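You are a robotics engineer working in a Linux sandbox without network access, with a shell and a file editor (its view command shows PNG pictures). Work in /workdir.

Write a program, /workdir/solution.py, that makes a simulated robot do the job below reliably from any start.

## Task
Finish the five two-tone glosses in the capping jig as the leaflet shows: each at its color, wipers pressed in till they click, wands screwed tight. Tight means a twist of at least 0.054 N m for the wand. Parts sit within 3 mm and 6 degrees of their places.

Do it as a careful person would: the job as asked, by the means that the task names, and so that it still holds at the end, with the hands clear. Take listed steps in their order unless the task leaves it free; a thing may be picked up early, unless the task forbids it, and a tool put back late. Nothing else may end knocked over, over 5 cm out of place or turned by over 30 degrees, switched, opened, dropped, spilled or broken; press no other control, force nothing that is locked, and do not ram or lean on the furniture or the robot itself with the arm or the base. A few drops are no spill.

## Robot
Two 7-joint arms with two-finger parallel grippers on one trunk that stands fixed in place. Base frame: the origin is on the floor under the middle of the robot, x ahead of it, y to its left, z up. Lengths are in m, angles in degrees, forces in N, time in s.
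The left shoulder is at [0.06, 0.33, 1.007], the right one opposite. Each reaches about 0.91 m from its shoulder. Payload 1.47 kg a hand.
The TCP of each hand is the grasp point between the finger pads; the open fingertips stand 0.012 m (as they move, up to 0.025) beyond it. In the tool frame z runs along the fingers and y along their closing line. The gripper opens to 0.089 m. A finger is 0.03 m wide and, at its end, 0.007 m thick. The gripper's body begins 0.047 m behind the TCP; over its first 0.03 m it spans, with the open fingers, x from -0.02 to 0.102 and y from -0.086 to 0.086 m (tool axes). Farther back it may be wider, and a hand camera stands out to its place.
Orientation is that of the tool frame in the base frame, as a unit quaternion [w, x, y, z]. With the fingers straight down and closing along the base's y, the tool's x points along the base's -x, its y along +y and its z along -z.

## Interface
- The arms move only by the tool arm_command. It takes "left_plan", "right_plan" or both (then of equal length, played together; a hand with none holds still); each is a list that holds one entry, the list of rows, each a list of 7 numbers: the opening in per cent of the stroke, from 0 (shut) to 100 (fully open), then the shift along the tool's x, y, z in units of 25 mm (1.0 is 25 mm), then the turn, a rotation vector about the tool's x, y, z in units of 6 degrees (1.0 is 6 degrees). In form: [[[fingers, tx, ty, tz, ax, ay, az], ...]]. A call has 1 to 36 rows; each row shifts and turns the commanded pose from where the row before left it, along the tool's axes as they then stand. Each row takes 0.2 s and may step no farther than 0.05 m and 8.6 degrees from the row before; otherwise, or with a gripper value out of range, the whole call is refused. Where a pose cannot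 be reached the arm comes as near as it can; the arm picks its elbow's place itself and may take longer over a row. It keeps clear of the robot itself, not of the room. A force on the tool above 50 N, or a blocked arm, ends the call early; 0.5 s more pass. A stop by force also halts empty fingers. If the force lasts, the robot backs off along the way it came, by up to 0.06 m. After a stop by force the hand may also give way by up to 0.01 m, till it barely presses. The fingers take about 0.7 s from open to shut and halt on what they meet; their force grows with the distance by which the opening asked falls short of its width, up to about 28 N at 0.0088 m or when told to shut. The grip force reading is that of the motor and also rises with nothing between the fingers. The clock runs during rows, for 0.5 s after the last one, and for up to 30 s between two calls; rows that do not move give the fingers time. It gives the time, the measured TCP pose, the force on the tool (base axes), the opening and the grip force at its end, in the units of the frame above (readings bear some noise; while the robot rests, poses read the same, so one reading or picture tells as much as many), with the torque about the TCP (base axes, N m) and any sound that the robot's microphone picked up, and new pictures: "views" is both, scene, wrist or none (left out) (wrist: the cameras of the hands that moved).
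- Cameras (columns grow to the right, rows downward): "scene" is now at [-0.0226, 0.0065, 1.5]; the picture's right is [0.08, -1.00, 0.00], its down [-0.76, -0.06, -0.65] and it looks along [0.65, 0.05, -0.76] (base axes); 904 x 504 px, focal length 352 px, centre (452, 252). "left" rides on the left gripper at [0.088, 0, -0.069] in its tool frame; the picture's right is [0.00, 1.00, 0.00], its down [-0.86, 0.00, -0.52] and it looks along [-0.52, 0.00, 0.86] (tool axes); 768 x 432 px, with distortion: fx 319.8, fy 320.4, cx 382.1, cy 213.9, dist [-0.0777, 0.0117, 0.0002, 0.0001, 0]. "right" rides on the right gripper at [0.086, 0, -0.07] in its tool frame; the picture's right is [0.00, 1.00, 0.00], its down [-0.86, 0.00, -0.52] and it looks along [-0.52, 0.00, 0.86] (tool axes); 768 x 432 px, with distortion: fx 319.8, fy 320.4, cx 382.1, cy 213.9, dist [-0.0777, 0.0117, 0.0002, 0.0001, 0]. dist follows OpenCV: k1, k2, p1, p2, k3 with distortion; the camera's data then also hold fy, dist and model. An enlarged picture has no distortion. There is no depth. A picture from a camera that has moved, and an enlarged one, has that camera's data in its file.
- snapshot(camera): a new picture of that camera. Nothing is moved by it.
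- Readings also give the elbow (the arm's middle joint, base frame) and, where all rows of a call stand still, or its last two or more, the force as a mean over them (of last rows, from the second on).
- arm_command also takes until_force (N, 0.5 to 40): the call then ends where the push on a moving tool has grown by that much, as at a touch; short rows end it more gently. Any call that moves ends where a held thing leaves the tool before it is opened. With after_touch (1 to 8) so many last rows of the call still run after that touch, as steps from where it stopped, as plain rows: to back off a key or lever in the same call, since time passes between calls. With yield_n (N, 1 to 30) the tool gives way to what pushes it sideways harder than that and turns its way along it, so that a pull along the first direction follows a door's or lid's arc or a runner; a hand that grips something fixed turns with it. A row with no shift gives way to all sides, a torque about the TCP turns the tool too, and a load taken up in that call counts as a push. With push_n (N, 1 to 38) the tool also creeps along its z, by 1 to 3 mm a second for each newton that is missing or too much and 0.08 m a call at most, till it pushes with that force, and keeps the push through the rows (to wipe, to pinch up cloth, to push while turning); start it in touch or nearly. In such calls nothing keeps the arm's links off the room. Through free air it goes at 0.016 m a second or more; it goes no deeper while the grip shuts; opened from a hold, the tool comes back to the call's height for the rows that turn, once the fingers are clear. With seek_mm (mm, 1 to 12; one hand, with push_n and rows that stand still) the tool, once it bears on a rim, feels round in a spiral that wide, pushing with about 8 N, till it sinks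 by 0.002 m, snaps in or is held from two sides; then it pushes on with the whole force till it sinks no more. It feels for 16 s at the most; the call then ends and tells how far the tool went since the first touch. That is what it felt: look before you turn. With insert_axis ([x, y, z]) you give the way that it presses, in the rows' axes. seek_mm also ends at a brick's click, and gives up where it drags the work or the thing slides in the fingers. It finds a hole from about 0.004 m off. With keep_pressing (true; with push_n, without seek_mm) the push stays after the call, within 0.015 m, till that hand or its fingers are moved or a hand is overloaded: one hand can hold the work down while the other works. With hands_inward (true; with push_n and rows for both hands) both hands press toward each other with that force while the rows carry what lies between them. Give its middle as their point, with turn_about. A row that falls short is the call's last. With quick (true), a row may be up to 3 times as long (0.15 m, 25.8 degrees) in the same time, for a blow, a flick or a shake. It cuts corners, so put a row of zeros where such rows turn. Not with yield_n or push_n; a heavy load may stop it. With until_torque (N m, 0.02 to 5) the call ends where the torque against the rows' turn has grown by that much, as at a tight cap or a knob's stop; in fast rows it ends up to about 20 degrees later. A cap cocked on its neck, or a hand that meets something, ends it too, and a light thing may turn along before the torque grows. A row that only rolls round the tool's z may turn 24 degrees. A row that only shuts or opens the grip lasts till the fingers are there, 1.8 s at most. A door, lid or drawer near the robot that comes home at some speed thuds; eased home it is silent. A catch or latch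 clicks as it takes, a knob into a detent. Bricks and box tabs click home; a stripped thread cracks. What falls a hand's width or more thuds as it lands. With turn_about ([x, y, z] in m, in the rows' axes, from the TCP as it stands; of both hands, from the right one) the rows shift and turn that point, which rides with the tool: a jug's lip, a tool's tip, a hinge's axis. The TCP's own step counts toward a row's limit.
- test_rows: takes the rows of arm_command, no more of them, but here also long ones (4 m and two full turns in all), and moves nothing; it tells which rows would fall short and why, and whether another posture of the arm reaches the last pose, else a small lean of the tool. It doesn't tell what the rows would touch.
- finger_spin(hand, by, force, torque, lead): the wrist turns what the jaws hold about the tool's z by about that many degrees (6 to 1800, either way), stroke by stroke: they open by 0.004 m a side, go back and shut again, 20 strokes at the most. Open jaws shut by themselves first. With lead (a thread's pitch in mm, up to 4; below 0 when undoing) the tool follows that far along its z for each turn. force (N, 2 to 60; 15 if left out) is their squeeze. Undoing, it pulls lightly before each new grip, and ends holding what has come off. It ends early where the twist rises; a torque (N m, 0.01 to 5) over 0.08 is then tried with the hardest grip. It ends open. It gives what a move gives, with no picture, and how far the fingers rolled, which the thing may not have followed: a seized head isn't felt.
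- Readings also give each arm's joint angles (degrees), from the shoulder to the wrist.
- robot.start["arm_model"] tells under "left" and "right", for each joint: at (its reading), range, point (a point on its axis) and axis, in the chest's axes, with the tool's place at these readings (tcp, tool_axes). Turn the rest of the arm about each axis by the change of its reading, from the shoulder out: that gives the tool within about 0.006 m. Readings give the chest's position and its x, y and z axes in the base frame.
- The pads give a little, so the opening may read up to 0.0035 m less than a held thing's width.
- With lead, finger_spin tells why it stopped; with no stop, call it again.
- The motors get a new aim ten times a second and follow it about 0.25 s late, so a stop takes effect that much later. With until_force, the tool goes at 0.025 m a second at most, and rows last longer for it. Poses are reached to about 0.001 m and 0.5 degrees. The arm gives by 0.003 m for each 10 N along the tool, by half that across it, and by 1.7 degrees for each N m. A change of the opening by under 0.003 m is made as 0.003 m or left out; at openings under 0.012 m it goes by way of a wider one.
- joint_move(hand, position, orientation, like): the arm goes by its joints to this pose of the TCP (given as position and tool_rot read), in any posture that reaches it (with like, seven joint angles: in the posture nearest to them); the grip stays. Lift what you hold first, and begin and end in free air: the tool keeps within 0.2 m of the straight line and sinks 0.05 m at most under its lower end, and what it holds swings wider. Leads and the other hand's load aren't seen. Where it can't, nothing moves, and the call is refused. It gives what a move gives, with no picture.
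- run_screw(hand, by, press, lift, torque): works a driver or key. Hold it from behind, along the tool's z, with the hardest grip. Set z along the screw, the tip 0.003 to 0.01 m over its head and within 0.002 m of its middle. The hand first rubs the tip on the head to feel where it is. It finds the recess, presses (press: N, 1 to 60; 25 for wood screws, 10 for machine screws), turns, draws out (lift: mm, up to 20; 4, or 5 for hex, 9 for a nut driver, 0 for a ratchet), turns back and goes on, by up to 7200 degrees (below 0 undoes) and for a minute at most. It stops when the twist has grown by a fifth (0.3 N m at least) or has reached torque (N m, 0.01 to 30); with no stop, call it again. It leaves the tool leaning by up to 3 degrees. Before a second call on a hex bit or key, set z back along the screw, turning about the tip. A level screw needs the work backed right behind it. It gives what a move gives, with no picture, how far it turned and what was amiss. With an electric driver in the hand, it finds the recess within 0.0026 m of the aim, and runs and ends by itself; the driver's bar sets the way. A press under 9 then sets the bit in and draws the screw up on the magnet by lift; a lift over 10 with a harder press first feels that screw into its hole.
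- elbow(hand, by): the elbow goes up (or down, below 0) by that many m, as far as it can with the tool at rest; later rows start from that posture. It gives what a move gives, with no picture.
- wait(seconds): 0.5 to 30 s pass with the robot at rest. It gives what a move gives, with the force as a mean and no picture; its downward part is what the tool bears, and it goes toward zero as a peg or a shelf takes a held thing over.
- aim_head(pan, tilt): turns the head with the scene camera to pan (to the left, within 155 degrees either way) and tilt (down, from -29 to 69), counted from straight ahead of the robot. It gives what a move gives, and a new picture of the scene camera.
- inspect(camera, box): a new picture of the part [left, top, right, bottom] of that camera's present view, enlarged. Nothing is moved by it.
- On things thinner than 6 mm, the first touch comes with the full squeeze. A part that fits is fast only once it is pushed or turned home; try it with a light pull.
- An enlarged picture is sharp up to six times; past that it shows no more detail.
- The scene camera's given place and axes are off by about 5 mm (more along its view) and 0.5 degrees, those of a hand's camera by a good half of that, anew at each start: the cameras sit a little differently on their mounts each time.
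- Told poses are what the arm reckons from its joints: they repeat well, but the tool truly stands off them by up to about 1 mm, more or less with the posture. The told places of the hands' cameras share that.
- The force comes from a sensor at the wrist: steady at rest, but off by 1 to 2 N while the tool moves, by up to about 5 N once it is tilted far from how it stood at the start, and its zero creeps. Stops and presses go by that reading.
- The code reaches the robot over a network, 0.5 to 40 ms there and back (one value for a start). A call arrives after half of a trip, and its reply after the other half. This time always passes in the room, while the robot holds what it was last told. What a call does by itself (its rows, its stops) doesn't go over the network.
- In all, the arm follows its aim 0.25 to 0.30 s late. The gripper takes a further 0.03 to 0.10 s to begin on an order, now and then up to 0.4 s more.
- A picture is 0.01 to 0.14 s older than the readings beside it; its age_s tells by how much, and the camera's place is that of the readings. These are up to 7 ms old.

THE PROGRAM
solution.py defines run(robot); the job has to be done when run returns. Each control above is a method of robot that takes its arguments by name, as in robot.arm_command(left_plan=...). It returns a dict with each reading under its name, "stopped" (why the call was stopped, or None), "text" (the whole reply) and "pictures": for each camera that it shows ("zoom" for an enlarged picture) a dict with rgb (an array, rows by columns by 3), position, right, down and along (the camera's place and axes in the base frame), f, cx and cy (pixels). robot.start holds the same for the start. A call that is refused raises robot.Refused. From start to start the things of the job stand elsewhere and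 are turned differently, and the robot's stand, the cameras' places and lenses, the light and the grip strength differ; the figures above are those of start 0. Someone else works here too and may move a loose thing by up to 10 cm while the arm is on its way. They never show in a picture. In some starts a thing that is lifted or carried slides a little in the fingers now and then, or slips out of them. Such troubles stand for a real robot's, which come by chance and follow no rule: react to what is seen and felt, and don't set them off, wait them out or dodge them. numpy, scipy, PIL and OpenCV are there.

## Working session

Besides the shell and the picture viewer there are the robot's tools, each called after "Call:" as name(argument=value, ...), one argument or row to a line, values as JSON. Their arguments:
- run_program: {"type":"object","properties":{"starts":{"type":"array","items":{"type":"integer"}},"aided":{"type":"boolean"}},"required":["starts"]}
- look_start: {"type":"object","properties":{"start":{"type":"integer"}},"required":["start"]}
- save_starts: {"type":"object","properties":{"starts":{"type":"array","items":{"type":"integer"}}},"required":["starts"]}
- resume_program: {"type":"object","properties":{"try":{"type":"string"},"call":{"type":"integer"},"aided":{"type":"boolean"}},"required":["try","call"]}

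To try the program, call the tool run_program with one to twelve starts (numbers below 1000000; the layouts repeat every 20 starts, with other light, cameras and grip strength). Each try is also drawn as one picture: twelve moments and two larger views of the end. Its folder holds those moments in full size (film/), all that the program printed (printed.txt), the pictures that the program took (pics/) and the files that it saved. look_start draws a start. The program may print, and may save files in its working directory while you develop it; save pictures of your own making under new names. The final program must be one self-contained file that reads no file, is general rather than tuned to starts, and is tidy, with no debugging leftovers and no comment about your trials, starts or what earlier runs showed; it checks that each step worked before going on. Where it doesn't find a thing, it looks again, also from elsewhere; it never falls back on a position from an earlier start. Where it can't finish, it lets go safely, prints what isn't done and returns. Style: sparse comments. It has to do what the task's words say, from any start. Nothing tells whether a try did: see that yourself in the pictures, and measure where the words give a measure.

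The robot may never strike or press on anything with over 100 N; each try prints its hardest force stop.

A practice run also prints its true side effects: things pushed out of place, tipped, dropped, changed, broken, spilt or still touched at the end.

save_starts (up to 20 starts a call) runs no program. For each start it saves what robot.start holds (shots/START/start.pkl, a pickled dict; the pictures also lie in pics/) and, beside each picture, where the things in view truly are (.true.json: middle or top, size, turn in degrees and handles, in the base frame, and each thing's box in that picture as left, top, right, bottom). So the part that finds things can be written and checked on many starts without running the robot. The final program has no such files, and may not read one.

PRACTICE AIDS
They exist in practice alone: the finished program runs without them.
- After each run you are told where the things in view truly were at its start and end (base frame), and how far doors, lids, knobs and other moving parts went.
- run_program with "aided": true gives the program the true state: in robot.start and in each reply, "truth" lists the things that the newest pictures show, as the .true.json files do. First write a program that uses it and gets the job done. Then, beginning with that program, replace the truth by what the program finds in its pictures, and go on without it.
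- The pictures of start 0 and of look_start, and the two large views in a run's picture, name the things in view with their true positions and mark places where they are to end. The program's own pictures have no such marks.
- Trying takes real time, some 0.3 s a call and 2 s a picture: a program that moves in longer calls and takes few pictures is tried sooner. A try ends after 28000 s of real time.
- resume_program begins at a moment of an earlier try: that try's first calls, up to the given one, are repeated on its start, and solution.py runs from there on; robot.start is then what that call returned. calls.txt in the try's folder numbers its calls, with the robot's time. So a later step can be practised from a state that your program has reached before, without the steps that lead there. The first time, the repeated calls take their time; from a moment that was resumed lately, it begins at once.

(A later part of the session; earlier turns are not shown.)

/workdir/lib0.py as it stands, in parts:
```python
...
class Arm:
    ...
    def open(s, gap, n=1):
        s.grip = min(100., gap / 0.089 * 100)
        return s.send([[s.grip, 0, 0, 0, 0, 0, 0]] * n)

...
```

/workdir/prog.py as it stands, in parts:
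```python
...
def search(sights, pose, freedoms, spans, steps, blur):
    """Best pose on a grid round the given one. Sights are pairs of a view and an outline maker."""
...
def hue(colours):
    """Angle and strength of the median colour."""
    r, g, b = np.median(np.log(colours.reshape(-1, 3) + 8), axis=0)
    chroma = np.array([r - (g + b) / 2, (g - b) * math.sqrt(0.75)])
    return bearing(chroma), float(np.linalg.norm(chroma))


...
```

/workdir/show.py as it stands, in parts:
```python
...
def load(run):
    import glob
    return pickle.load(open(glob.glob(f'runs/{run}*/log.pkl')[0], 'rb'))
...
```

Call:
run_program(
  starts=[20,21,22,24,25,28,29,33],
  aided=true,
)

```text
start 20: the program ran to its end; ended at 829 s after 490 calls; force stops 0; side effects: none; picture: runs/015_start20/film.png
truly, at the start (base frame, m): glitter gloss barrel middle [0.586, 0.333, 0.799], turned -95.0 degrees; glitter gloss barrel middle [0.59, 0.241, 0.799], turned -91.0 degrees; glitter gloss barrel middle [0.582, 0.424, 0.799], turned -87.0 degrees; glitter gloss barrel middle [0.564, 0.286, 0.799], turned -83.0 degrees; glitter gloss barrel middle [0.56, 0.377, 0.799], turned -79.0 degrees; wiper middle [0.538, -0.166, 0.772], turned -93.0 degrees; wand middle [0.618, -0.171, 0.809], turned -93.0 degrees; wiper middle [0.536, -0.212, 0.772], turned -93.0 degrees; wand middle [0.615, -0.216, 0.809], turned -93.0 degrees; wiper middle [0.533, -0.258, 0.772], turned -93.0 degrees; wand middle [0.613, -0.262, 0.809], turned -93.0 degrees; wiper middle [0.53, -0.304, 0.772], turned -93.0 degrees; wand middle [0.61, -0.308, 0.809], turned -93.0 degrees; wiper middle [0.528, -0.35, 0.772], turned -93.0 degrees; wand middle [0.608, -0.354, 0.809], turned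 -93.0 degrees; filled tube tray middle [0.574, 0.332, 0.766], turned -87.0 degrees
truly, at the end (base frame, m): glitter gloss barrel middle [0.625, 0.15, 0.805], turned -92.0 degrees; glitter gloss barrel middle [0.625, 0.1, 0.805], turned -92.0 degrees; glitter gloss barrel middle [0.625, 0.05, 0.805], turned -92.0 degrees; glitter gloss barrel middle [0.625, 0.0, 0.805], turned -92.0 degrees; glitter gloss barrel middle [0.625, -0.05, 0.805], turned -92.0 degrees; wiper middle [0.625, 0.15, 0.835], turned -68.0 degrees; wand middle [0.625, 0.15, 0.825], turned 109.0 degrees; wiper middle [0.625, 0.1, 0.835], turned -72.0 degrees; wand middle [0.625, 0.1, 0.825], turned 111.0 degrees; wiper middle [0.625, 0.05, 0.835], turned -79.0 degrees; wand middle [0.625, 0.05, 0.825], turned 111.0 degrees; wiper middle [0.625, 0.0, 0.835], turned -72.0 degrees; wand middle [0.625, 0.0, 0.825], turned 113.0 degrees; wiper middle [0.625, -0.05, 0.835], turned -61.0 degrees; wand middle [0.625, -0.05, 0.825], turned 114.0 degrees; filled tube tray middle [0.574, 0.332, 0.766], turned -87.0 degrees
real 1981 cpu 31

start 21: the program ran to its end; ended at 830 s after 504 calls; force stops 0; side effects: none; picture: runs/015_start21/film.png
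truly, at the start (base frame, m): glitter gloss barrel middle [0.616, 0.397, 0.799], turned -95.0 degrees; glitter gloss barrel middle [0.622, 0.305, 0.799], turned -91.0 degrees; glitter gloss barrel middle [0.611, 0.489, 0.799], turned -87.0 degrees; glitter gloss barrel middle [0.595, 0.35, 0.799], turned -83.0 degrees; glitter gloss barrel middle [0.59, 0.442, 0.799], turned -79.0 degrees; wiper middle [0.504, -0.133, 0.772], turned -82.0 degrees; wand middle [0.583, -0.121, 0.809], turned -82.0 degrees; wiper middle [0.511, -0.179, 0.772], turned -82.0 degrees; wand middle [0.59, -0.167, 0.809], turned -82.0 degrees; wiper middle [0.518, -0.224, 0.772], turned -82.0 degrees; wand middle [0.597, -0.212, 0.809], turned -82.0 degrees; wiper middle [0.524, -0.27, 0.772], turned -82.0 degrees; wand middle [0.603, -0.258, 0.809], turned -82.0 degrees; wiper middle [0.531, -0.315, 0.772], turned -82.0 degrees; wand middle [0.61, -0.304, 0.809], turned -82.0 degrees; wand tray middle [0.562, -0.218, 0.787], turned -82.0 degrees
truly, at the end (base frame, m): glitter gloss barrel middle [0.625, 0.2, 0.805], turned -92.0 degrees; glitter gloss barrel middle [0.625, 0.15, 0.805], turned -92.0 degrees; glitter gloss barrel middle [0.625, 0.1, 0.805], turned -92.0 degrees; glitter gloss barrel middle [0.625, 0.05, 0.805], turned -92.0 degrees; glitter gloss barrel middle [0.625, 0.0, 0.805], turned -92.0 degrees; wand middle [0.625, 0.2, 0.825], turned 118.0 degrees; wiper middle [0.625, 0.15, 0.835], turned -69.0 degrees; wand middle [0.625, 0.15, 0.825], turned 120.0 degrees; wiper middle [0.625, 0.1, 0.835], turned -58.0 degrees; wand middle [0.625, 0.1, 0.825], turned 121.0 degrees; wiper middle [0.625, 0.05, 0.835], turned -56.0 degrees; wand middle [0.625, 0.05, 0.825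], turned 131.0 degrees; wiper middle [0.625, 0.0, 0.835], turned -44.0 degrees; wand middle [0.625, 0.0, 0.825], turned 124.0 degrees; filled tube tray middle [0.604, 0.397, 0.766], turned -87.0 degrees; wand tray middle [0.562, -0.218, 0.787], turned -82.0 degrees
real 1849 cpu 33

start 22: the program ran to its end; ended at 799 s after 470 calls; force stops 0; side effects: none; picture: runs/015_start22/film.png
truly, at the start (base frame, m): glitter gloss barrel middle [0.492, 0.241, 0.799], turned -97.0 degrees; glitter gloss barrel middle [0.494, 0.149, 0.799], turned -93.0 degrees; glitter gloss barrel middle [0.489, 0.332, 0.799], turned -89.0 degrees; glitter gloss barrel middle [0.469, 0.194, 0.799], turned -85.0 degrees; glitter gloss barrel middle [0.467, 0.286, 0.799], turned -81.0 degrees; wiper middle [0.479, -0.277, 0.772], turned -97.0 degrees; wand middle [0.558, -0.287, 0.809], turned -97.0 degrees; wiper middle [0.473, -0.323, 0.772], turned -97.0 degrees; wand middle [0.553, -0.332, 0.809], turned -97.0 degrees; wiper middle [0.468, -0.369, 0.772], turned -97.0 degrees; wand middle [0.547, -0.378, 0.809], turned -97.0 degrees; wiper middle [0.462, -0.414, 0.772], turned -97.0 degrees; wand middle [0.542, -0.424, 0.809], turned -97.0 degrees; wiper middle [0.457, -0.46, 0.772], turned -97.0 degrees; wand middle [0.536, -0.469, 0.809], turned -97.0 degrees; capping jig middle [0.575, -0.05, 0.777], turned -90.0 degrees
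truly, at the end (base frame, m): glitter gloss barrel middle [0.575, 0.05, 0.805], turned -92.0 degrees; glitter gloss barrel middle [0.575, 0.0, 0.805], turned -92.0 degrees; glitter gloss barrel middle [0.575, -0.05, 0.805], turned -92.0 degrees; glitter gloss barrel middle [0.575, -0.1, 0.805], turned -92.0 degrees; glitter gloss barrel middle [0.575, -0.15, 0.805], turned -92.0 degrees; wiper middle [0.575, 0.05, 0.835], turned -78.0 degrees; wand middle [0.575, 0.05, 0.825], turned 113.0 degrees; wiper middle [0.575, 0.0, 0.835], turned -77.0 degrees; wand middle [0.575, 0.0, 0.825], turned 114.0 degrees; wiper middle [0.575, -0.05, 0.835], turned -83.0 degrees; wand middle [0.575, -0.05, 0.825], turned 116.0 degrees; wiper middle [0.575, -0.1, 0.835], turned -58.0 degrees; wand middle [0.575, -0.1, 0.825], turned 116.0 degrees; wiper middle [0.575, -0.15, 0.835], turned -55.0 degrees; wand middle [0.575, -0.15, 0.825], turned 117.0 degrees; wand tray middle [0.513, -0.374, 0.787], turned -97.0 degrees
real 1922 cpu 34

start 24: the program ran to its end; ended at 466 s after 302 calls; force stops 0; side effects: none; picture: runs/015_start24/film.png
truly, at the start (base frame, m): glitter gloss barrel middle [0.599, 0.341, 0.799], turned -107.0 degrees; glitter gloss barrel middle [0.584, 0.251, 0.799], turned -103.0 degrees; glitter gloss barrel middle [0.614, 0.432, 0.799], turned -99.0 degrees; glitter gloss barrel middle [0.568, 0.3, 0.799], turned -95.0 degrees; glitter gloss barrel middle [0.583, 0.391, 0.799], turned -91.0 degrees; wiper middle [0.595, -0.139, 0.772], turned -91.0 degrees; wand middle [0.675, -0.141, 0.809], turned -91.0 degrees; wiper middle [0.594, -0.185, 0.772], turned -91.0 degrees; wand middle [0.674, -0.187, 0.809], turned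 -91.0 degrees; wiper middle [0.593, -0.231, 0.772], turned -91.0 degrees; wand middle [0.673, -0.233, 0.809], turned -91.0 degrees; wiper middle [0.592, -0.277, 0.772], turned -91.0 degrees; wand middle [0.672, -0.279, 0.809], turned -91.0 degrees; wiper middle [0.591, -0.323, 0.772], turned -91.0 degrees; wand middle [0.671, -0.325, 0.809], turned -91.0 degrees; wand tray middle [0.638, -0.232, 0.787], turned -91.0 degrees
truly, at the end (base frame, m): glitter gloss barrel middle [0.675, 0.15, 0.805], turned -90.0 degrees; glitter gloss barrel middle [0.675, 0.1, 0.805], turned -90.0 degrees; glitter gloss barrel middle [0.675, 0.05, 0.805], turned -90.0 degrees; glitter gloss barrel middle [0.675, 0.0, 0.805], turned -90.0 degrees; glitter gloss barrel middle [0.675, -0.05, 0.805], turned -90.0 degrees; wiper middle [0.675, 0.15, 0.835], turned -69.0 degrees; wand middle [0.675, 0.15, 0.829], turned -70.0 degrees; wiper middle [0.675, 0.1, 0.835], turned -71.0 degrees; wand middle [0.675, 0.1, 0.829], turned -69.0 degrees; wiper middle [0.675, 0.05, 0.835], turned -75.0 degrees; wand middle [0.675, 0.05, 0.829], turned -69.0 degrees; wiper middle [0.675, 0.0, 0.835], turned -75.0 degrees; wand middle [0.672, -0.279, 0.809], turned -91.0 degrees; wiper middle [0.675, -0.05, 0.835], turned -69.0 degrees; wand middle [0.671, -0.325, 0.809], turned -91.0 degrees; wand tray middle [0.638, -0.232, 0.787], turned -91.0 degrees
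Not finished: no wand could be picked up
real 1019 cpu 34

start 25: the program ran to its end; ended at 824 s after 487 calls; force stops 0; side effects: none; picture: runs/015_start25/film.png
truly, at the start (base frame, m): glitter gloss barrel middle [0.54, 0.235, 0.799], turned -108.0 degrees; glitter gloss barrel middle [0.523, 0.145, 0.799], turned -104.0 degrees; glitter gloss barrel middle [0.557, 0.326, 0.799], turned -100.0 degrees; glitter gloss barrel middle [0.508, 0.194, 0.799], turned -96.0 degrees; glitter gloss barrel middle [0.525, 0.285, 0.799], turned -92.0 degrees; wiper middle [0.48, -0.273, 0.772], turned -96.0 degrees; wand middle [0.56, -0.282, 0.809], turned -96.0 degrees; wiper middle [0.475, -0.319, 0.772], turned -96.0 degrees; wand middle [0.555, -0.328, 0.809], turned -96.0 degrees; wiper middle [0.47, -0.365, 0.772], turned -96.0 degrees; wand middle [0.55, -0.373, 0.809], turned -96.0 degrees; wiper middle [0.465, -0.411, 0.772], turned -96.0 degrees; wand middle [0.545, -0.419, 0.809], turned -96.0 degrees; wiper middle [0.461, -0.456, 0.772], turned -96.0 degrees; wand middle [0.54, -0.465, 0.809], turned -96.0 degrees; capping jig middle [0.575, -0.05, 0.777], turned -90.0 degrees
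truly, at the end (base frame, m): glitter gloss barrel middle [0.575, 0.05, 0.805], turned -92.0 degrees; glitter gloss barrel middle [0.575, 0.0, 0.805], turned -92.0 degrees; glitter gloss barrel middle [0.575, -0.05, 0.805], turned -92.0 degrees; glitter gloss barrel middle [0.575, -0.1, 0.805], turned -92.0 degrees; glitter gloss barrel middle [0.575, -0.15, 0.805], turned -92.0 degrees; wiper middle [0.575, 0.05, 0.835], turned -74.0 degrees; wand middle [0.575, 0.05, 0.825], turned 113.0 degrees; wiper middle [0.575, 0.0, 0.835], turned -76.0 degrees; wand middle [0.575, 0.0, 0.825], turned 114.0 degrees; wiper middle [0.575, -0.05, 0.835], turned -82.0 degrees; wand middle [0.575, -0.05, 0.825], turned 116.0 degrees; wiper middle [0.575, -0.1, 0.835], turned -53.0 degrees; wand middle [0.575, -0.1, 0.825], turned 117.0 degrees; wiper middle [0.575, -0.15, 0.835], turned -56.0 degrees; wand middle [0.575, -0.15, 0.825], turned 117.0 degrees; wand tray middle [0.515, -0.369, 0.787], turned -96.0 degrees
real 1879 cpu 33

start 28: the program ran to its end; ended at 813 s after 481 calls; force stops 0; side effects: none; picture: runs/015_start28/film.png
truly, at the start (base frame, m): glitter gloss barrel middle [0.495, 0.343, 0.799], turned -99.0 degrees; glitter gloss barrel middle [0.494, 0.251, 0.799], turned -95.0 degrees; glitter gloss barrel middle [0.496, 0.435, 0.799], turned -91.0 degrees; glitter gloss barrel middle [0.471, 0.297, 0.799], turned -87.0 degrees; glitter gloss barrel middle [0.472, 0.389, 0.799], turned -83.0 degrees; wiper middle [0.497, -0.144, 0.772], turned -107.0 degrees; wand middle [0.574, -0.167, 0.809], turned -107.0 degrees; wiper middle [0.484, -0.188, 0.772], turned -107.0 degrees; wand middle [0.56, -0.211, 0.809], turned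 -107.0 degrees; wiper middle [0.471, -0.232, 0.772], turned -107.0 degrees; wand middle [0.547, -0.255, 0.809], turned -107.0 degrees; wiper middle [0.457, -0.276, 0.772], turned -107.0 degrees; wand middle [0.534, -0.299, 0.809], turned -107.0 degrees; wiper middle [0.444, -0.32, 0.772], turned -107.0 degrees; wand middle [0.52, -0.343, 0.809], turned -107.0 degrees; filled tube tray middle [0.483, 0.343, 0.766], turned -91.0 degrees
truly, at the end (base frame, m): glitter gloss barrel middle [0.575, 0.15, 0.805], turned -92.0 degrees; glitter gloss barrel middle [0.575, 0.1, 0.805], turned -92.0 degrees; glitter gloss barrel middle [0.575, 0.05, 0.805], turned -92.0 degrees; glitter gloss barrel middle [0.575, 0.0, 0.805], turned -92.0 degrees; glitter gloss barrel middle [0.575, -0.05, 0.805], turned -92.0 degrees; wiper middle [0.575, 0.15, 0.835], turned -93.0 degrees; wand middle [0.575, 0.15, 0.825], turned 96.0 degrees; wiper middle [0.575, 0.1, 0.835], turned -85.0 degrees; wand middle [0.575, 0.1, 0.825], turned 98.0 degrees; wiper middle [0.575, 0.05, 0.835], turned -83.0 degrees; wand middle [0.575, 0.05, 0.825], turned 99.0 degrees; wiper middle [0.575, 0.0, 0.835], turned -78.0 degrees; wand middle [0.575, 0.0, 0.825], turned 100.0 degrees; wiper middle [0.575, -0.05, 0.835], turned -80.0 degrees; wand middle [0.575, -0.05, 0.825], turned 101.0 degrees; filled tube tray middle [0.483, 0.343, 0.766], turned -91.0 degrees
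real 1750 cpu 33

start 29: the program ran to its end; ended at 818 s after 480 calls; force stops 0; side effects: none; picture: runs/015_start29/film.png
truly, at the start (base frame, m): glitter gloss barrel middle [0.591, 0.398, 0.799], turned -102.0 degrees; glitter gloss barrel middle [0.585, 0.307, 0.799], turned -98.0 degrees; glitter gloss barrel middle [0.598, 0.49, 0.799], turned -94.0 degrees; glitter gloss barrel middle [0.564, 0.354, 0.799], turned -90.0 degrees; glitter gloss barrel middle [0.57, 0.446, 0.799], turned -86.0 degrees; wiper middle [0.52, -0.12, 0.772], turned -80.0 degrees; wand middle [0.598, -0.106, 0.809], turned -80.0 degrees; wiper middle [0.527, -0.165, 0.772], turned -80.0 degrees; wand middle [0.606, -0.151, 0.809], turned -80.0 degrees; wiper middle [0.535, -0.21, 0.772], turned -80.0 degrees; wand middle [0.614, -0.197, 0.809], turned -80.0 degrees; wiper middle [0.543, -0.256, 0.772], turned -80.0 degrees; wand middle [0.622, -0.242, 0.809], turned -80.0 degrees; wiper middle [0.551, -0.301, 0.772], turned -80.0 degrees; wand middle [0.63, -0.287, 0.809], turned -80.0 degrees; filled tube tray middle [0.579, 0.399, 0.766], turned -94.0 degrees
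truly, at the end (base frame, m): glitter gloss barrel middle [0.625, 0.2, 0.805], turned -92.0 degrees; glitter gloss barrel middle [0.625, 0.15, 0.805], turned -92.0 degrees; glitter gloss barrel middle [0.625, 0.1, 0.805], turned -92.0 degrees; glitter gloss barrel middle [0.625, 0.05, 0.805], turned -92.0 degrees; glitter gloss barrel middle [0.625, 0.0, 0.805], turned -92.0 degrees; wiper middle [0.625, 0.2, 0.835], turned -76.0 degrees; wand middle [0.625, 0.2, 0.825], turned 118.0 degrees; wiper middle [0.625, 0.15, 0.835], turned -71.0 degrees; wand middle [0.625, 0.15, 0.825], turned 119.0 degrees; wiper middle [0.625, 0.1, 0.835], turned -63.0 degrees; wand middle [0.625, 0.1, 0.825], turned 121.0 degrees; wiper middle [0.625, 0.05, 0.835], turned -51.0 degrees; wand middle [0.625, 0.05, 0.825], turned 122.0 degrees; wiper middle [0.625, 0.0, 0.835], turned -49.0 degrees; wand middle [0.625, 0.0, 0.825], turned 124.0 degrees; filled tube tray middle [0.579, 0.399, 0.766], turned -94.0 degrees
real 1850 cpu 30

start 33: the program ran to its end; ended at 943 s after 569 calls; force stops 0; side effects: none; picture: runs/015_start33/film.png
truly, at the start (base frame, m): glitter gloss barrel middle [0.705, 0.347, 0.799], turned -95.0 degrees; glitter gloss barrel middle [0.71, 0.255, 0.799], turned -91.0 degrees; glitter gloss barrel middle [0.699, 0.439, 0.799], turned -87.0 degrees; glitter gloss barrel middle [0.683, 0.3, 0.799], turned -83.0 degrees; glitter gloss barrel middle [0.678, 0.392, 0.799], turned -79.0 degrees; wiper middle [0.638, -0.169, 0.772], turned -87.0 degrees; wand middle [0.717, -0.165, 0.809], turned -87.0 degrees; wiper middle [0.64, -0.215, 0.772], turned -87.0 degrees; wand middle [0.72, -0.211, 0.809], turned -87.0 degrees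; wiper middle [0.642, -0.261, 0.772], turned -87.0 degrees; wand middle [0.722, -0.257, 0.809], turned -87.0 degrees; wiper middle [0.644, -0.307, 0.772], turned -87.0 degrees; wand middle [0.724, -0.303, 0.809], turned -87.0 degrees; wiper middle [0.646, -0.353, 0.772], turned -87.0 degrees; wand middle [0.726, -0.349, 0.809], turned -87.0 degrees; capping jig middle [0.725, 0.05, 0.777], turned -90.0 degrees
truly, at the end (base frame, m): glitter gloss barrel middle [0.725, 0.15, 0.805], turned -92.0 degrees; glitter gloss barrel middle [0.725, 0.1, 0.805], turned -92.0 degrees; glitter gloss barrel middle [0.725, 0.05, 0.805], turned -92.0 degrees; glitter gloss barrel middle [0.725, 0.0, 0.805], turned -92.0 degrees; glitter gloss barrel middle [0.725, -0.05, 0.805], turned -92.0 degrees; wiper middle [0.725, 0.15, 0.835], turned -73.0 degrees; wand middle [0.725, 0.15, 0.825], turned 112.0 degrees; wiper middle [0.725, 0.1, 0.835], turned -66.0 degrees; wand middle [0.725, 0.1, 0.825], turned 113.0 degrees; wiper middle [0.725, 0.05, 0.835], turned -72.0 degrees; wand middle [0.725, 0.05, 0.825], turned 115.0 degrees; wiper middle [0.725, 0.0, 0.835], turned -65.0 degrees; wand middle [0.725, 0.0, 0.825], turned 115.0 degrees; wiper middle [0.725, -0.05, 0.835], turned -61.0 degrees; wand middle [0.725, -0.05, 0.825], turned 116.0 degrees
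real 2091 cpu 30
```

```bash
cd /workdir; tail -42 runs/015_start24/log.txt | cut -c1-210 | sed 's/stopped in row \([0-9]*\).*/STOP\1/; s/gf=.*F=/F=/; s/tilt=0.0 //' | tr -s ' '
```

```text
 fit pick/survey/find_parts/locate wand_outline p=[ 671.4 -324.5 849.6] yaw=0.0 share=0.99 moved=[0.1 0.2 0. ] err=[ 0.4 0.5 -0.4] dyaw=1.0 truetilt=0
 276 t=434 r pick/survey/open_to n=1 p=[ 693.9 -249.2 960.7] h=0.0 l=12.1 gap=32.3 F=[0.3, -0.1, -0.3] Tz=0.02 
 277 t=436 r pick/travel/move n=6 p=[ 670.2 -279. 892.3] h=4.8 l=7.0 gap=32.3 F=[0.3, -0.2, -0.3] Tz=0.01 
 278 inspect pick {'camera': 'right', 'box': [227, 144, 526, 312]}
 fit pick/locate wand_outline p=[ 672.4 -278.2 849.6] yaw=0.0 share=0.98 moved=[ 0. -0.4 0. ] err=[ 0.4 0.8 -0.4] dyaw=1.0 truetilt=0
 279 t=437 r pick/survey/open_to n=1 p=[ 670.3 -278.9 892.5] h=4.8 l=7.0 gap=88.8 F=[0.3, -0.1, -0.3] Tz=0.01 
 280 t=439 r pick/survey/travel/move n=7 p=[ 694.1 -249.5 961. ] h=-0.1 l=12.1 gap=88.8 F=[0.4, -0.1, -0.3] Tz=0.03 
 281 inspect pick/survey {'camera': 'right', 'box': [81, 105, 617, 407]}
 fit pick/survey/find_parts/locate wand_outline p=[ 672.5 -278.4 849.6] yaw=0.0 share=0.95 moved=[-0.2 -0.2 0. ] err=[ 0.5 0.6 -0.4] dyaw=1.0 truetilt=0
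 fit pick/survey/find_parts/locate wand_outline p=[ 671.5 -324.4 849.6] yaw=0.0 share=0.98 moved=[-0.2 -0.2 0. ] err=[ 0.5 0.6 -0.4] dyaw=1.0 truetilt=0
 282 t=442 r pick/survey/open_to n=1 p=[ 694. -249.5 961. ] h=-0.1 l=12.1 gap=31.6 F=[0.3, -0.1, -0.3] Tz=0.03 
 283 t=443 r pick/travel/move n=6 p=[ 669.9 -278.2 891.7] h=4.6 l=7.0 gap=31.6 F=[0.0, 0.0, -0.5] Tz=0.01 
 284 inspect pick {'camera': 'right', 'box': [228, 143, 528, 312]}
 fit pick/locate wand_outline p=[ 672.2 -278.3 849.6] yaw=-0.0 share=0.99 moved=[0.4 0.2 0. ] err=[ 0.2 0.7 -0.4] dyaw=1.0 truetilt=0
 285 t=445 r pick/survey/open_to n=1 p=[ 669.9 -278.2 891.9] h=4.6 l=7.0 gap=88.8 F=[0.1, -0.1, -0.4] Tz=0.02 
 286 t=446 r pick/survey/travel/move n=7 p=[ 694.5 -249. 961. ] h=-0.2 l=12.1 gap=88.8 F=[0.0, -0.1, -0.3] Tz=0.02 
 287 inspect pick/survey {'camera': 'right', 'box': [82, 106, 618, 407]}
 fit pick/survey/find_parts/locate wand_outline p=[ 672.5 -278.2 849.6] yaw=0.0 share=0.96 moved=[0.2 0.1 0. ] err=[ 0.5 0.8 -0.4] dyaw=1.0 truetilt=0
 fit pick/survey/find_parts/locate wand_outline p=[ 671.5 -324.1 849.6] yaw=0.0 share=0.95 moved=[ 0.2 -0.3 0. ] err=[ 0.5 0.9 -0.4] dyaw=1.0 truetilt=0
 fit pick/survey/find_parts/locate wand_outline p=[ 719.2 -315.1 849.6] yaw=0.0 share=0.52 moved=[-0. 0.3 0. ] err=[48.2 9.9 -0.4] dyaw=1.0 truetilt=0
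 288 t=449 r pick/survey/open_to n=1 p=[ 694.5 -249.1 960.9] h=-0.2 l=12.1 gap=31.6 F=[0.0, -0.1, -0.3] Tz=0.02 
 289 t=451 r pick/travel/move n=6 p=[ 670. -277.8 892. ] h=4.6 l=7.1 gap=31.6 F=[0.4, 0.2, -0.2] Tz=0.01 
 290 inspect pick {'camera': 'right', 'box': [229, 144, 528, 312]}
 fit pick/locate wand_outline p=[ 672.4 -278.1 849.6] yaw=0.0 share=0.96 moved=[-0.1 0.1 0. ] err=[ 0.4 0.9 -0.4] dyaw=1.0 truetilt=0
 291 t=452 r pick/survey/open_to n=1 p=[ 670.1 -277.8 892.2] h=4.6 l=7.1 gap=88.8 F=[0.4, 0.2, -0.2] Tz=0.01 
 292 t=454 r pick/survey/travel/move n=7 p=[ 694.7 -249.2 960.3] h=0.1 l=12.1 gap=88.8 F=[0.3, -0.1, -0.3] Tz=0.02 
 293 inspect pick/survey {'camera': 'right', 'box': [82, 106, 617, 408]}
 fit pick/survey/find_parts/locate wand_outline p=[ 672.5 -278.2 849.6] yaw=0.0 share=0.95 moved=[-0.1 -0. 0. ] err=[ 0.5 0.8 -0.4] dyaw=1.0 truetilt=0
 fit pick/survey/find_parts/locate wand_outline p=[ 671.5 -324.1 849.6] yaw=0.0 share=0.99 moved=[-0.1 0.1 0. ] err=[ 0.5 0.9 -0.4] dyaw=1.0 truetilt=0
 294 t=457 r pick/survey/open_to n=1 p=[ 694.7 -249.2 960.4] h=0.1 l=12.1 gap=31.6 F=[0.2, -0.1, -0.3] Tz=0.02 
 295 t=459 r pick/travel/move n=6 p=[ 670.2 -277.8 892. ] h=4.7 l=7.1 gap=31.6 F=[0.4, -0.1, -0.1] Tz=0.02 
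 296 inspect pick {'camera': 'right', 'box': [228, 144, 527, 313]}
 fit pick/locate wand_outline p=[ 672.4 -278.2 849.6] yaw=0.0 share=0.99 moved=[-0.1 0. 0. ] err=[ 0.4 0.8 -0.4] dyaw=1.0 truetilt=0
 297 t=460 r pick/survey/open_to n=1 p=[ 670.3 -277.9 892.1] h=4.7 l=7.1 gap=88.8 F=[0.4, -0.1, -0.1] Tz=0.02 
 298 t=462 r pick/survey/travel/move n=7 p=[ 694.4 -249.7 960.4] h=0.1 l=12.2 gap=88.8 F=[0.3, 0.1, -0.3] Tz=0.01 
 299 inspect pick/survey {'camera': 'right', 'box': [80, 106, 616, 408]}
 fit pick/survey/find_parts/locate wand_outline p=[ 672.2 -278.4 849.6] yaw=0.0 share=0.96 moved=[-0.2 -0.2 0. ] err=[ 0.2 0.6 -0.4] dyaw=1.0 truetilt=0
 fit pick/survey/find_parts/locate wand_outline p=[ 671.3 -324.3 849.6] yaw=0.0 share=0.99 moved=[-0.1 -0.1 0. ] err=[ 0.3 0.7 -0.4] dyaw=1.0 truetilt=0
 300 t=465 r pick/survey/open_to n=1 p=[ 694.5 -249.7 960.4] h=0.1 l=12.2 gap=31.6 F=[0.3, 0.1, -0.3] Tz=0.01 
 301 t=466 r pick/travel/move n=6 p=[ 670.2 -278.4 892. ] h=4.6 l=7.0 gap=31.6 F=[0.4, 0.1, -0.4] Tz=0.01 
 302 inspect pick {'camera': 'right', 'box': [227, 144, 527, 313]}
 fit pick/locate wand_outline p=[ 672.3 -278.4 849.6] yaw=0.0 share=0.98 moved=[0.1 0. 0. ] err=[ 0.3 0.6 -0.4] dyaw=1.0 truetilt=0
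```

```bash
cd /workdir && cat > tw.py <<'E'
import re,glob,sys
for f in sorted(glob.glob(f'runs/{sys.argv[1]}*/log.txt')):
    print('==',f)
    out=[]
    for l in open(f):
        if 'tighten' not in l: continue
        if 'inspect' in l:
            if out: print(' '.join(out))
            out=[]
        m=re.search(r'h=([-0-9.]+).*gap=([0-9.]+).*F=(\[.*?\]) Tz=([-0-9.]+)',l)
        if not m: continue
        t=str(round(float(m[4])*100))
        if 'until_torque' in l: out.append('|'+('S' if 'stopped' in l else '')+m[1][:-2]+':'+t)
        elif re.search(r'/move n=2 ',l) and 'home_in' not in l and float(m[2])<26: out.append(t)
        elif 'open_to' in l and float(m[2])>26: out.append(f'({t})')
    print(' '.join(out))
E
python3 tw.py 015_start21; python3 tw.py 015_start33; python3 tw.py 015_start20
```

```text
== runs/015_start21/log.txt
|-40:1 (-1) |-40:1 (-1) |-39:-1 (-1) |S-2:1 (1) 2 6 5 6 6 8 7 7 9 10 9 8 23 (-1) (0)
|-96:1 (1) |-96:1 (1) |-96:1 (0) |S-64:-6 (1) -1 -1 8 9 8 8 9 10 9 9 23 (1)
|-91:0 (0) |-92:0 (0) |-92:0 (-1) |S-59:-6 (0) -1 0 7 7 7 8 9 10 9 9 10 44 (0)
|-88:0 (0) |-88:-1 (0) |-88:1 (0) |S-51:-1 (-1) -1 4 5 5 6 7 6 8 9 9 8 9 9 16 (-1)
|-83:0 (-1) |-83:-3 (-1) |-83:0 (-2) |S-48:-8 (-1) -1 0 6 7 8 7 9 9 9 7 23 (-1)
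== runs/015_start33/log.txt
|-22:-1 (0) |-22:1 (1) |S34:4 (3) 4 4 4 4 4 4 4 4 (4) |-22:1 (0) |-22:1 (1) |-22:1 (1) |S-3:-3 (2) 5 5 9 11 10 11 9 13 13 13 14 14 14 15 29 (4) (1)
|-71:3 (4) |-71:4 (5) |-70:5 (5) |-71:3 (3) |-71:3 (4) |S-71:7 (3) 7 7 8 10 (-3)
|-67:3 (2) |-68:3 (2) |-67:3 (2) |-68:3 (2) |S-21:-2 (0) 0 1 2 2 1 2 1 2 (1) |S-42:2 (2) -2 0 0 -1 0 0 0 0 (-1) |-67:3 (3) |S14:-6 (-2) -2 -1 4 5 6 5 7 7 7 7 8 9 9 10 (1)
|-63:3 (3) |-64:3 (2) |-64:3 (1) |-64:2 (1) |-63:3 (1) |S-51:-6 (1) -2 -2 6 7 7 8 7 8 9 8 26 (-1)
|-60:1 (1) |-60:1 (1) |-60:2 (1) |-60:0 (1) |-59:3 (1) |S-46:-6 (1) 0 0 7 9 10 9 9 10 10 10 11 (0)
== runs/015_start20/log.txt
|-43:0 (-1) |-43:-1 (-1) |-44:0 (-1) |S-7:-6 (-1) -1 -2 6 6 7 7 7 9 9 8 8 9 24 (-1)
|-39:-3 (-2) |-39:-1 (-1) |-40:-1 (-1) |S-7:-4 (-1) -1 -1 6 6 6 8 7 7 7 8 9 36 (-2) (1)
|-96:1 (1) |-96:2 (1) |-96:3 (1) |S-63:0 (2) 2 2 9 9 9 9 10 10 11 11 10 20 (1)
|-92:0 (1) |-92:2 (1) |-92:3 (1) |S-59:-5 (1) 2 1 8 9 11 11 12 11 11 12 19 (2)
|-87:3 (1) |-88:3 (2) |-88:3 (1) |S-52:0 (2) 2 2 9 8 11 11 10 11 11 11 10 27 (2)
```

```bash
cd /workdir && python3 - <<'E'
import re,glob
import numpy as np
for f in sorted(glob.glob('runs/015*/log.txt')):
    print('==',f)
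    n=0; hue=[]
    for l in open(f):
        m=re.match(r'\s*(\d+) ',l)
        if m: n=m[1]
        if 'NEW' in l:
            c=eval(re.search(r'\[.*\]',l)[0])
            if not re.search('barrel|wiper|wand \[',l) or ('barrel' in l and c[2]<0.803 and int(n)>22) or ('tilt=0' not in l and 'tilt=1' not in l): print(n,l.strip())
        if 'HELD' in l:
            ch=np.array(re.search(r'change=\[(.*?)\]',l)[1].split(),float); t=np.array(re.search(r'turn=\[(.*?)\]',l)[1].split(),float)
            if np.abs(ch).max()>1.9 or np.abs(t).max()>1.9: print(n,' '.join(l.split()))
        if 'HUE' in l: hue.append(l.split('HUE')[1].strip().replace('match_colours','m').replace('pick','p'))
    print('  '.join(hue))
    print('inserts',sum('insert/move' in l and 'until' in l for l in open(f)),'picks',sum('inspect pick {' in l for l in open(f)))
E
python3 show.py 015_start24 296 299 raw
```

```text
== runs/015_start20/log.txt
7 NEW capping jig [0.625, 0.05, 0.777] yaw=-90.0 tilt=0
80 HELD barrel was=[-0.9 0.1 -8.9] change=[-0.1 0.1 3.3] turn=[0. 0.1 0. ]
108 HELD barrel was=[-0.5 0. -8.9] change=[-1. 0. 10.9] turn=[ 0. -0.4 -0. ]
132 NEW wand tray [0.578, -0.26, 0.787] yaw=-93.0 tilt=0
185 HELD wiper was=[-4.1 0. 18.2] change=[ 1.7 0. -4.3] turn=[-0. -2.5 0. ]
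labels [  31.1  177.1    2.4  -81.7 -141.6]  m 43 0.82  m 10 0.73  m -152 0.56  m -99 0.36  m 179 0.50  p -74 0.39  p 175 0.65  p -157 0.81  p 46 1.08  p 3 0.97
inserts 19 picks 15
== runs/015_start21/log.txt
7 NEW capping jig [0.625, 0.1, 0.777] yaw=-90.0 tilt=0
20 NEW filled tube tray [0.604, 0.397, 0.766] yaw=-87.0 tilt=0
52 HELD barrel was=[ 0.1 0. -9.3] change=[-1.2 0. 2. ] turn=[ 0. 0.3 -0. ]
66 HELD barrel was=[-0.1 0. -9.2] change=[-0.7 0. 2.8] turn=[-0. 0.4 0. ]
177 NEW wiper [0.611, 0.089, 0.862] yaw=-57.0 tilt=5
233 NEW wiper [0.609, -0.01, 0.862] yaw=-37.0 tilt=2
labels [  32.8  178.6    0.   -81.9 -140. ]  m 9 0.68  m 40 0.68  m -148 0.52  m -103 0.34  m -179 0.46  p -76 0.39  p 177 0.62  p -155 0.80  p 45 1.05  p 2 0.92
inserts 20 picks 16
== runs/015_start22/log.txt
20 NEW filled tube tray [0.48, 0.24, 0.766] yaw=-89.0 tilt=0
104 NEW wand tray [0.513, -0.374, 0.787] yaw=-97.0 tilt=0
156 NEW wiper [0.559, -0.059, 0.863] yaw=-88.0 tilt=5
216 NEW pigment pouch [0.711, -0.431, 0.763] yaw=-86.0 tilt=90
labels [  32.6  175.2    2.3  -71.7 -137.8]  m 43 1.08  m -67 0.36  m 10 0.89  m -150 0.60  m 177 0.49  p -66 0.43  p 175 0.57  p -153 0.75  p 43 1.14  p 3 0.99
inserts 15 picks 15
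== runs/015_start24/log.txt
7 NEW capping jig [0.675, 0.05, 0.777] yaw=-90.0 tilt=0
20 NEW filled tube tray [0.587, 0.343, 0.766] yaw=-99.0 tilt=0
labels [  33.2  176.9    2.2  -82.1 -137. ]  m 44 0.92  m -75 0.32  m 178 0.54  m 10 0.79  m -153 0.65  p -71 0.39  p 176 0.61  p -155 0.78  p 46 1.05  p 1 0.95
inserts 15 picks 19
== runs/015_start25/log.txt
20 NEW filled tube tray [0.528, 0.238, 0.766] yaw=-100.0 tilt=0
44 NEW glitter gloss barrel [0.575, -0.099, 0.831] yaw=-90.0 tilt=3
45 HELD barrel was=[ 0.5 0. -8.4] change=[-2.6 0. 12.1] turn=[-0. 3.3 0. ]
111 NEW wand tray [0.515, -0.37, 0.787] yaw=-96.0 tilt=0
163 NEW wiper [0.558, -0.059, 0.863] yaw=-85.0 tilt=3
164 HELD wiper was=[-3.3 0. 17.6] change=[ 0.6 0. -2.5] turn=[-0. -0.2 0. ]
205 NEW wiper [0.556, -0.156, 0.862] yaw=-55.0 tilt=2
206 HELD wiper was=[-4. 0. 18.3] change=[-3. -0. 0.1] turn=[-0. -1.8 -0. ]
219 NEW wiper [0.559, -0.155, 0.863] yaw=-55.0 tilt=3
237 NEW pigment pouch [0.711, -0.431, 0.763] yaw=-86.0 tilt=90
labels [  30.9  178.1    0.   -80.9 -139.4]  m 41 0.72  m -148 0.57  m 8 0.66  m -98 0.36  m -177 0.49  p -73 0.42  p 179 0.64  p -155 0.80  p 45 1.04  p 2 0.94
inserts 18 picks 15
== runs/015_start28/log.txt
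7 NEW capping jig [0.575, 0.05, 0.777] yaw=-90.0 tilt=0
124 NEW wand tray [0.514, -0.245, 0.787] yaw=-107.0 tilt=0
134 NEW wiper [0.562, 0.137, 0.863] yaw=-88.0 tilt=5
176 NEW wiper [0.561, 0.039, 0.863] yaw=-84.0 tilt=4
218 NEW wiper [0.558, -0.058, 0.862] yaw=-79.0 tilt=5
labels [  35.4  172.2    2.5  -74.7 -132.7]  m 10 0.86  m -65 0.30  m 173 0.49  m 45 1.03  m -154 0.60  p -66 0.37  p 170 0.61  p -157 0.72  p 46 1.14  p 6 0.99  p 5 0.97  p 6 0.98
inserts 15 picks 17
== runs/015_start29/log.txt
7 NEW capping jig [0.625, 0.1, 0.777] yaw=-90.0 tilt=0
118 NEW wand tray [0.58, -0.203, 0.787] yaw=-80.0 tilt=0
labels [  34.3  174.4    2.1  -78.2 -142.1]  m 42 0.93  m 9 0.74  m -152 0.53  m -96 0.28  m 175 0.46  p -67 0.39  p 172 0.59  p -158 0.77  p 45 1.16  p 7 1.05
inserts 17 picks 15
== runs/015_start33/log.txt
20 NEW filled tube tray [0.693, 0.346, 0.766] yaw=-87.0 tilt=0
111 NEW wand tray [0.687, -0.259, 0.787] yaw=-87.0 tilt=0
122 HELD wiper was=[-3.7 0. 17.4] change=[-1.3 0. 1.2] turn=[ 0. -10. -0.]
163 NEW wiper [0.71, 0.089, 0.862] yaw=-67.0 tilt=4
labels [  34.   177.8    0.   -84.1 -136.8]  m 43 0.83  m 5 0.76  m -153 0.60  m -111 0.32  m 180 0.52  p -77 0.41  p 176 0.69  p -156 0.84  p 47 1.12  p 2 0.95
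inserts 19 picks 15<stdin>:11: SyntaxWarning: invalid escape sequence '\['
```

View /workdir/v/a.png

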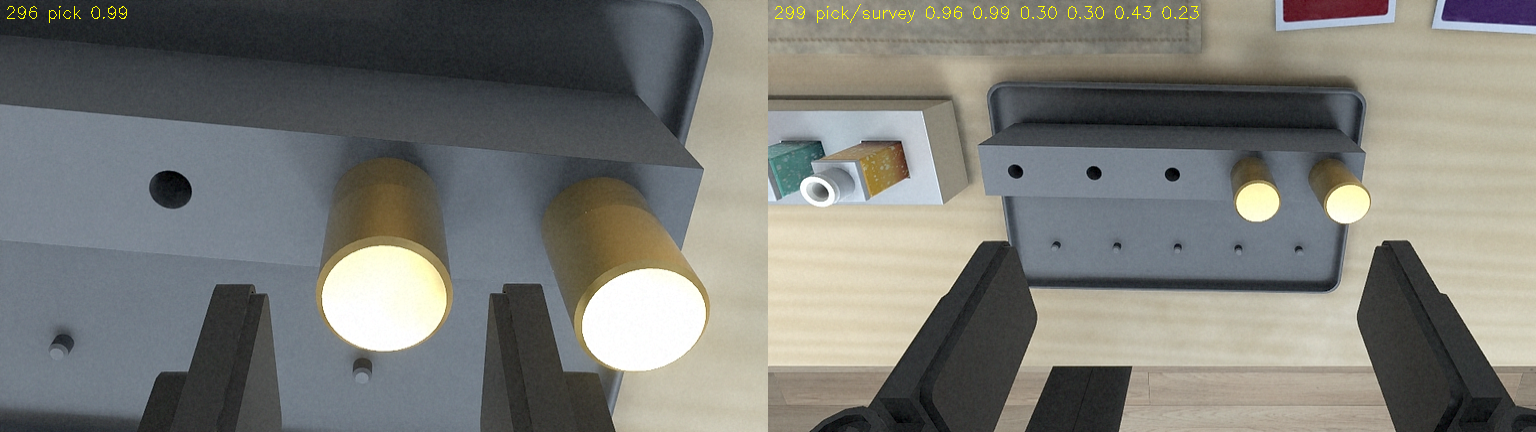

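```bash
cd /workdir && cat > lg.sh <<'E'
#!/bin/bash
# lg.sh run from to
awk -v a=$2 -v b=$3 '{ if ($1 ~ /^[0-9]+$/) n=$1; if (n>=a && n<=b) print }' runs/$1*/log.txt | sed 's/stopped in row \([0-9]*\).*as/STOP\1/; s/gf=[-0-9.]* //; s/tilt=0.0 //; s/{.camera.*//; s/until_//; s/moved=\[[^]]*\] //; s/_outline//' | tr -s ' ' | cut -c1-190
E
chmod +x lg.sh; grep -n "inspect pick {" runs/015_start28/log.txt | awk '{print $2}' | tr '\n' ' '; echo; ./lg.sh 015_start28 79 112 | grep -v "find_parts"
```

```text
24 38 52 66 80 90 100 128 149 170 191 212 238 252 266 280 294 
 79 t=134 l pick/travel/move n=22 p=[496.3 434.2 877.4] h=-0.3 l=0.3 gap=31.3 F=[0.2, 0.2, 0.1] Tz=0.0 
 NEW glitter gloss barrel [0.575, -0.05, 0.805] yaw=-90.0 tilt=0
 80 inspect pick 
 fit pick/locate barrel p=[496.3 435.1 834.7] yaw=-0.4 share=0.88 err=[ 0.3 0.1 -0.3] dyaw=0.6 truetilt=0
 HUE pick 6 0.99
 81 t=135 l pick/move n=2 p=[496.9 434.9 874.8] h=-0.3 l=0.3 gap=31.3 F=[0.1, 0.1, 0.1] Tz=0.0 
 82 t=136 l pick/home_in/move n=3 p=[496.1 435.1 865.7] h=-0.2 l=0.1 gap=31.3 F=[-1.0, 0.1, 2.3] Tz=0.07 
 83 t=138 l pick/move n=9 {'force': 4} p=[495.2 435.3 845.3] h=-0.2 l=0.3 gap=31.3 F=[0.0, 0.3, 0.1] Tz=0.0 STOP6 w 
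 84 t=139 l pick/move n=3 p=[497.3 434.5 877.1] h=-0.7 l=0.3 gap=31.3 F=[0.1, 0.3, 0.2] Tz=0.0 
 85 t=140 l pick/survey/open_to n=1 p=[497.3 434.5 877. ] h=-0.7 l=0.3 gap=88.8 F=[0.1, 0.3, 0.2] Tz=0.0 
 86 t=144 l pick/survey/travel/move n=13 p=[ 565. 331.5 1060.9] h=-0.3 l=12.2 gap=88.8 F=[0.2, 0.5, 0.0] Tz=-0.01 
 87 inspect pick/survey 
 88 t=146 l pick/survey/open_to n=1 p=[ 565. 331.5 1061. ] h=-0.3 l=12.2 gap=30.5 F=[0.0, 0.5, 0.0] Tz=-0.01 
 89 t=149 l pick/travel/move n=11 p=[497.4 434.4 876.3] h=-0.6 l=0.4 gap=30.5 F=[0.1, 0.2, 0.1] Tz=0.0 
 90 inspect pick 
 fit pick/locate barrel p=[496.5 435. 834.7] yaw=-0.8 share=0.88 err=[ 0.5 -0. -0.3] dyaw=0.2 truetilt=0
 HUE pick 5 0.97
 91 t=150 l pick/move n=2 p=[498.2 435.4 874.6] h=-0.9 l=0.4 gap=30.5 F=[0.2, 0.3, 0.3] Tz=0.0 
 92 t=151 l pick/home_in/move n=2 p=[496.5 435. 864.4] h=-0.9 l=0.4 gap=30.5 F=[0.1, 0.3, 0.4] Tz=0.0 
 93 t=153 l pick/move n=9 {'force': 4} p=[496. 434.9 835.3] h=-0.8 l=0.3 gap=30.5 F=[0.0, 0.3, 0.4] Tz=0.0 STOP8 w 
 94 t=155 l pick/move n=4 p=[497.2 434.8 877.6] h=-0.3 l=0.4 gap=30.5 F=[0.2, 0.4, 0.3] Tz=0.0 
 95 t=156 l pick/survey/open_to n=1 p=[497.4 434.8 877.8] h=-0.3 l=0.4 gap=88.3 F=[0.3, 0.4, 0.2] Tz=0.0 
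 96 t=159 l pick/survey/travel/move n=13 p=[ 566. 330.2 1059.8] h=-0.1 l=11.8 gap=88.3 F=[0.2, 0.4, 0.1] Tz=0.0 
 97 inspect pick/survey 
 98 t=162 l pick/survey/open_to n=1 p=[ 566. 330.2 1059.9] h=-0.1 l=11.8 gap=31.3 F=[0.1, 0.5, 0.2] Tz=0.0 
 99 t=164 l pick/travel/move n=11 p=[497.4 435.1 877.1] h=-0.6 l=0.4 gap=31.3 F=[0.0, 0.6, 0.4] Tz=0.01 
 100 inspect pick 
 fit pick/locate barrel p=[496.5 435.1 834.7] yaw=-0.5 share=0.84 err=[ 0.5 0.1 -0.3] dyaw=0.5 truetilt=0
 HUE pick 6 0.98
 101 t=166 l pick/move n=2 p=[497.3 435.2 875.3] h=-0.6 l=0.4 gap=31.3 F=[0.2, 0.5, 0.2] Tz=0.0 
 102 t=167 l pick/home_in/move n=3 p=[497.4 434.9 864.6] h=-0.6 l=0.1 gap=31.3 F=[0.3, 0.5, 0.4] Tz=0.01 
 103 t=169 l pick/move n=9 {'force': 4} p=[495.8 435. 825.3] h=-0.5 l=0.3 gap=31.3 F=[-0.9, 0.3, 1.3] Tz=0.07 
 104 t=170 l pick/open_to n=1 p=[496.3 435.1 825.8] h=-0.5 l=0.2 gap=24.0 F=[-0.4, 0.4, 2.7] Tz=0.0 
 105 t=172 l pick/move n=4 p=[495.8 434.6 836.7] h=-0.5 l=0.3 gap=24.0 F=[0.4, 0.4, -0.5] Tz=0.0 
 106 t=176 l insert/aim_at/travel/move n=21 p=[574.8 50.8 866.9] h=0.1 l=0.4 gap=24.0 F=[0.2, 0.4, 0.3] Tz=0.01 
 NEW glitter gloss barrel [0.575, 0.05, 0.841] yaw=-90.0 tilt=0
 107 inspect insert/aim_at 
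 fit insert/aim_at/fit_held barrel p=[574.7 50.8 875.4] yaw=0.1 tilt=0.3 share=0.89 err=[-0.3 0.8 -0.6] dyaw=0.1 truetilt=0
 fit insert/aim_at/fit_held barrel p=[574.7 50.8 875.4] yaw=0.1 tilt=0.3 share=0.89 err=[-0.3 0.8 -0.6] dyaw=0.1 truetilt=0
 HELD barrel was=[ 0.2 0. -8.9] change=[-0.4 0. 0.4] turn=[-0. 0.3 0. ]
 fit insert/aim_at/fit_jig jig p=[575.5 50.5 793.4] yaw=0.1 share=0.71 err=[ 0.5 0.5 -0.6] dyaw=0.1 truetilt=0
 108 t=178 l insert/move n=2 p=[575. 50.8 867. ] h=0.1 l=0.7 gap=24.0 F=[0.2, 0.4, 0.1] Tz=0.0 
 109 t=179 l insert/home_in/move n=2 p=[574.4 50.2 862.6] h=0.5 l=0.6 gap=24.0 F=[0.3, 0.3, -0.2] Tz=0.01 
 110 t=180 l insert/home_in/move n=2 p=[576. 50.2 858.6] h=0.5 l=0.6 gap=24.0 F=[0.3, 0.5, 0.0] Tz=0.01 
 111 t=182 l insert/move n=11 {'force': 4} p=[575.6 50.2 831.8] h=0.5 l=0.6 gap=24.0 F=[0.3, 0.6, 0.6] Tz=0.01 STOP11 
 112 t=183 l insert/open_to n=1 p=[575.5 50.2 831.7] h=0.5 l=0.6 gap=31.3 F=[0.3, 0.5, 0.3] Tz=0.01 
```

```bash
cd /workdir && for s in 20 21 25 29 33; do echo == $s; grep -E "inspect pick \{|insert/move.*until|HELD" runs/015_start$s/log.txt | awk '/inspect pick/{printf "\nP%s ",$1} /HELD/{printf "%s ",$2} /insert\/move/{printf "I%s ",$1}' | grep -E "I.*I|^P[0-9]+ $"; done
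```

```text
== 20
P24 barrel I35 barrel I42 
P45 barrel I56 barrel I63 
P66 barrel I77 barrel I84 
P101 barrel I112 barrel I119 
== 21
P24 barrel I35 barrel I42 
P87 barrel I98 barrel I105 barrel I112 
P171 wiper I182 wiper I189 wiper I196 
P251 
== 25
P52 barrel I63 barrel I70 
P199 wiper I210 wiper I217 wiper I224 
== 29
P38 barrel I49 barrel I56 
P73 barrel I84 barrel I91 
== 33
P38 barrel I49 barrel I56 
P115 wiper I126 wiper I133 wiper I140 wiper I147 
```

```bash
cd /workdir && python3 - <<'E'
import json,glob,numpy as np
for s in range(20):
    T={}
    for f in glob.glob(f'shots/{s}/pics/*.true.json'):
        d=json.load(open(f))
        d=d if isinstance(d,list) else d.get('things',d)
        for t in d: T[(t['name'],tuple(t.get('centre') or t.get('middle')))]=t
    L=[t for k,t in T.items() if 'leaflet' in k[0]]
    B=sorted([k[1] for k in T if 'barrel' in k[0]],key=lambda c:c[1])
    print(s,[(t['centre'],t['size'],t['yaw']) for t in L],B[-1:] )
E
python3 show.py 015_start28 80 87 raw; cp v/a.png v/b.png; python3 - <<'E'
import cv2,numpy as np,glob
a=cv2.imread('/workdir/v/b.png'); f=cv2.imread('/workdir/runs/015_start28/film.png')
cv2.imwrite('/workdir/v/a.png',np.vstack([a,cv2.resize(f[:400],(1536,480))]))
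E
```

```text
0 [] [(0.582, 0.424, 0.799)]
1 [] [(0.611, 0.489, 0.799)]
2 [] [(0.489, 0.332, 0.799)]
3 [([0.599, 0.659, 0.893], [0.42, 0.193, 0.265], -92.0)] [(0.626, 0.383, 0.799)]
4 [] [(0.614, 0.432, 0.799)]
5 [] [(0.557, 0.326, 0.799)]
6 [] [(0.564, 0.532, 0.799)]
7 [] [(0.497, 0.341, 0.799)]
8 [] [(0.496, 0.435, 0.799)]
9 [] [(0.598, 0.49, 0.799)]
10 [] [(0.615, 0.482, 0.799)]
11 [] [(0.598, 0.429, 0.799)]
12 [] [(0.643, 0.484, 0.799)]
13 [] [(0.699, 0.439, 0.799)]
14 [] [(0.61, 0.481, 0.799)]
15 [] [(0.548, 0.329, 0.799)]
16 [] [(0.645, 0.371, 0.799)]
17 [] [(0.527, 0.323, 0.799)]
18 [] [(0.522, 0.388, 0.799)]
19 [] [(0.711, 0.378, 0.799)]
```

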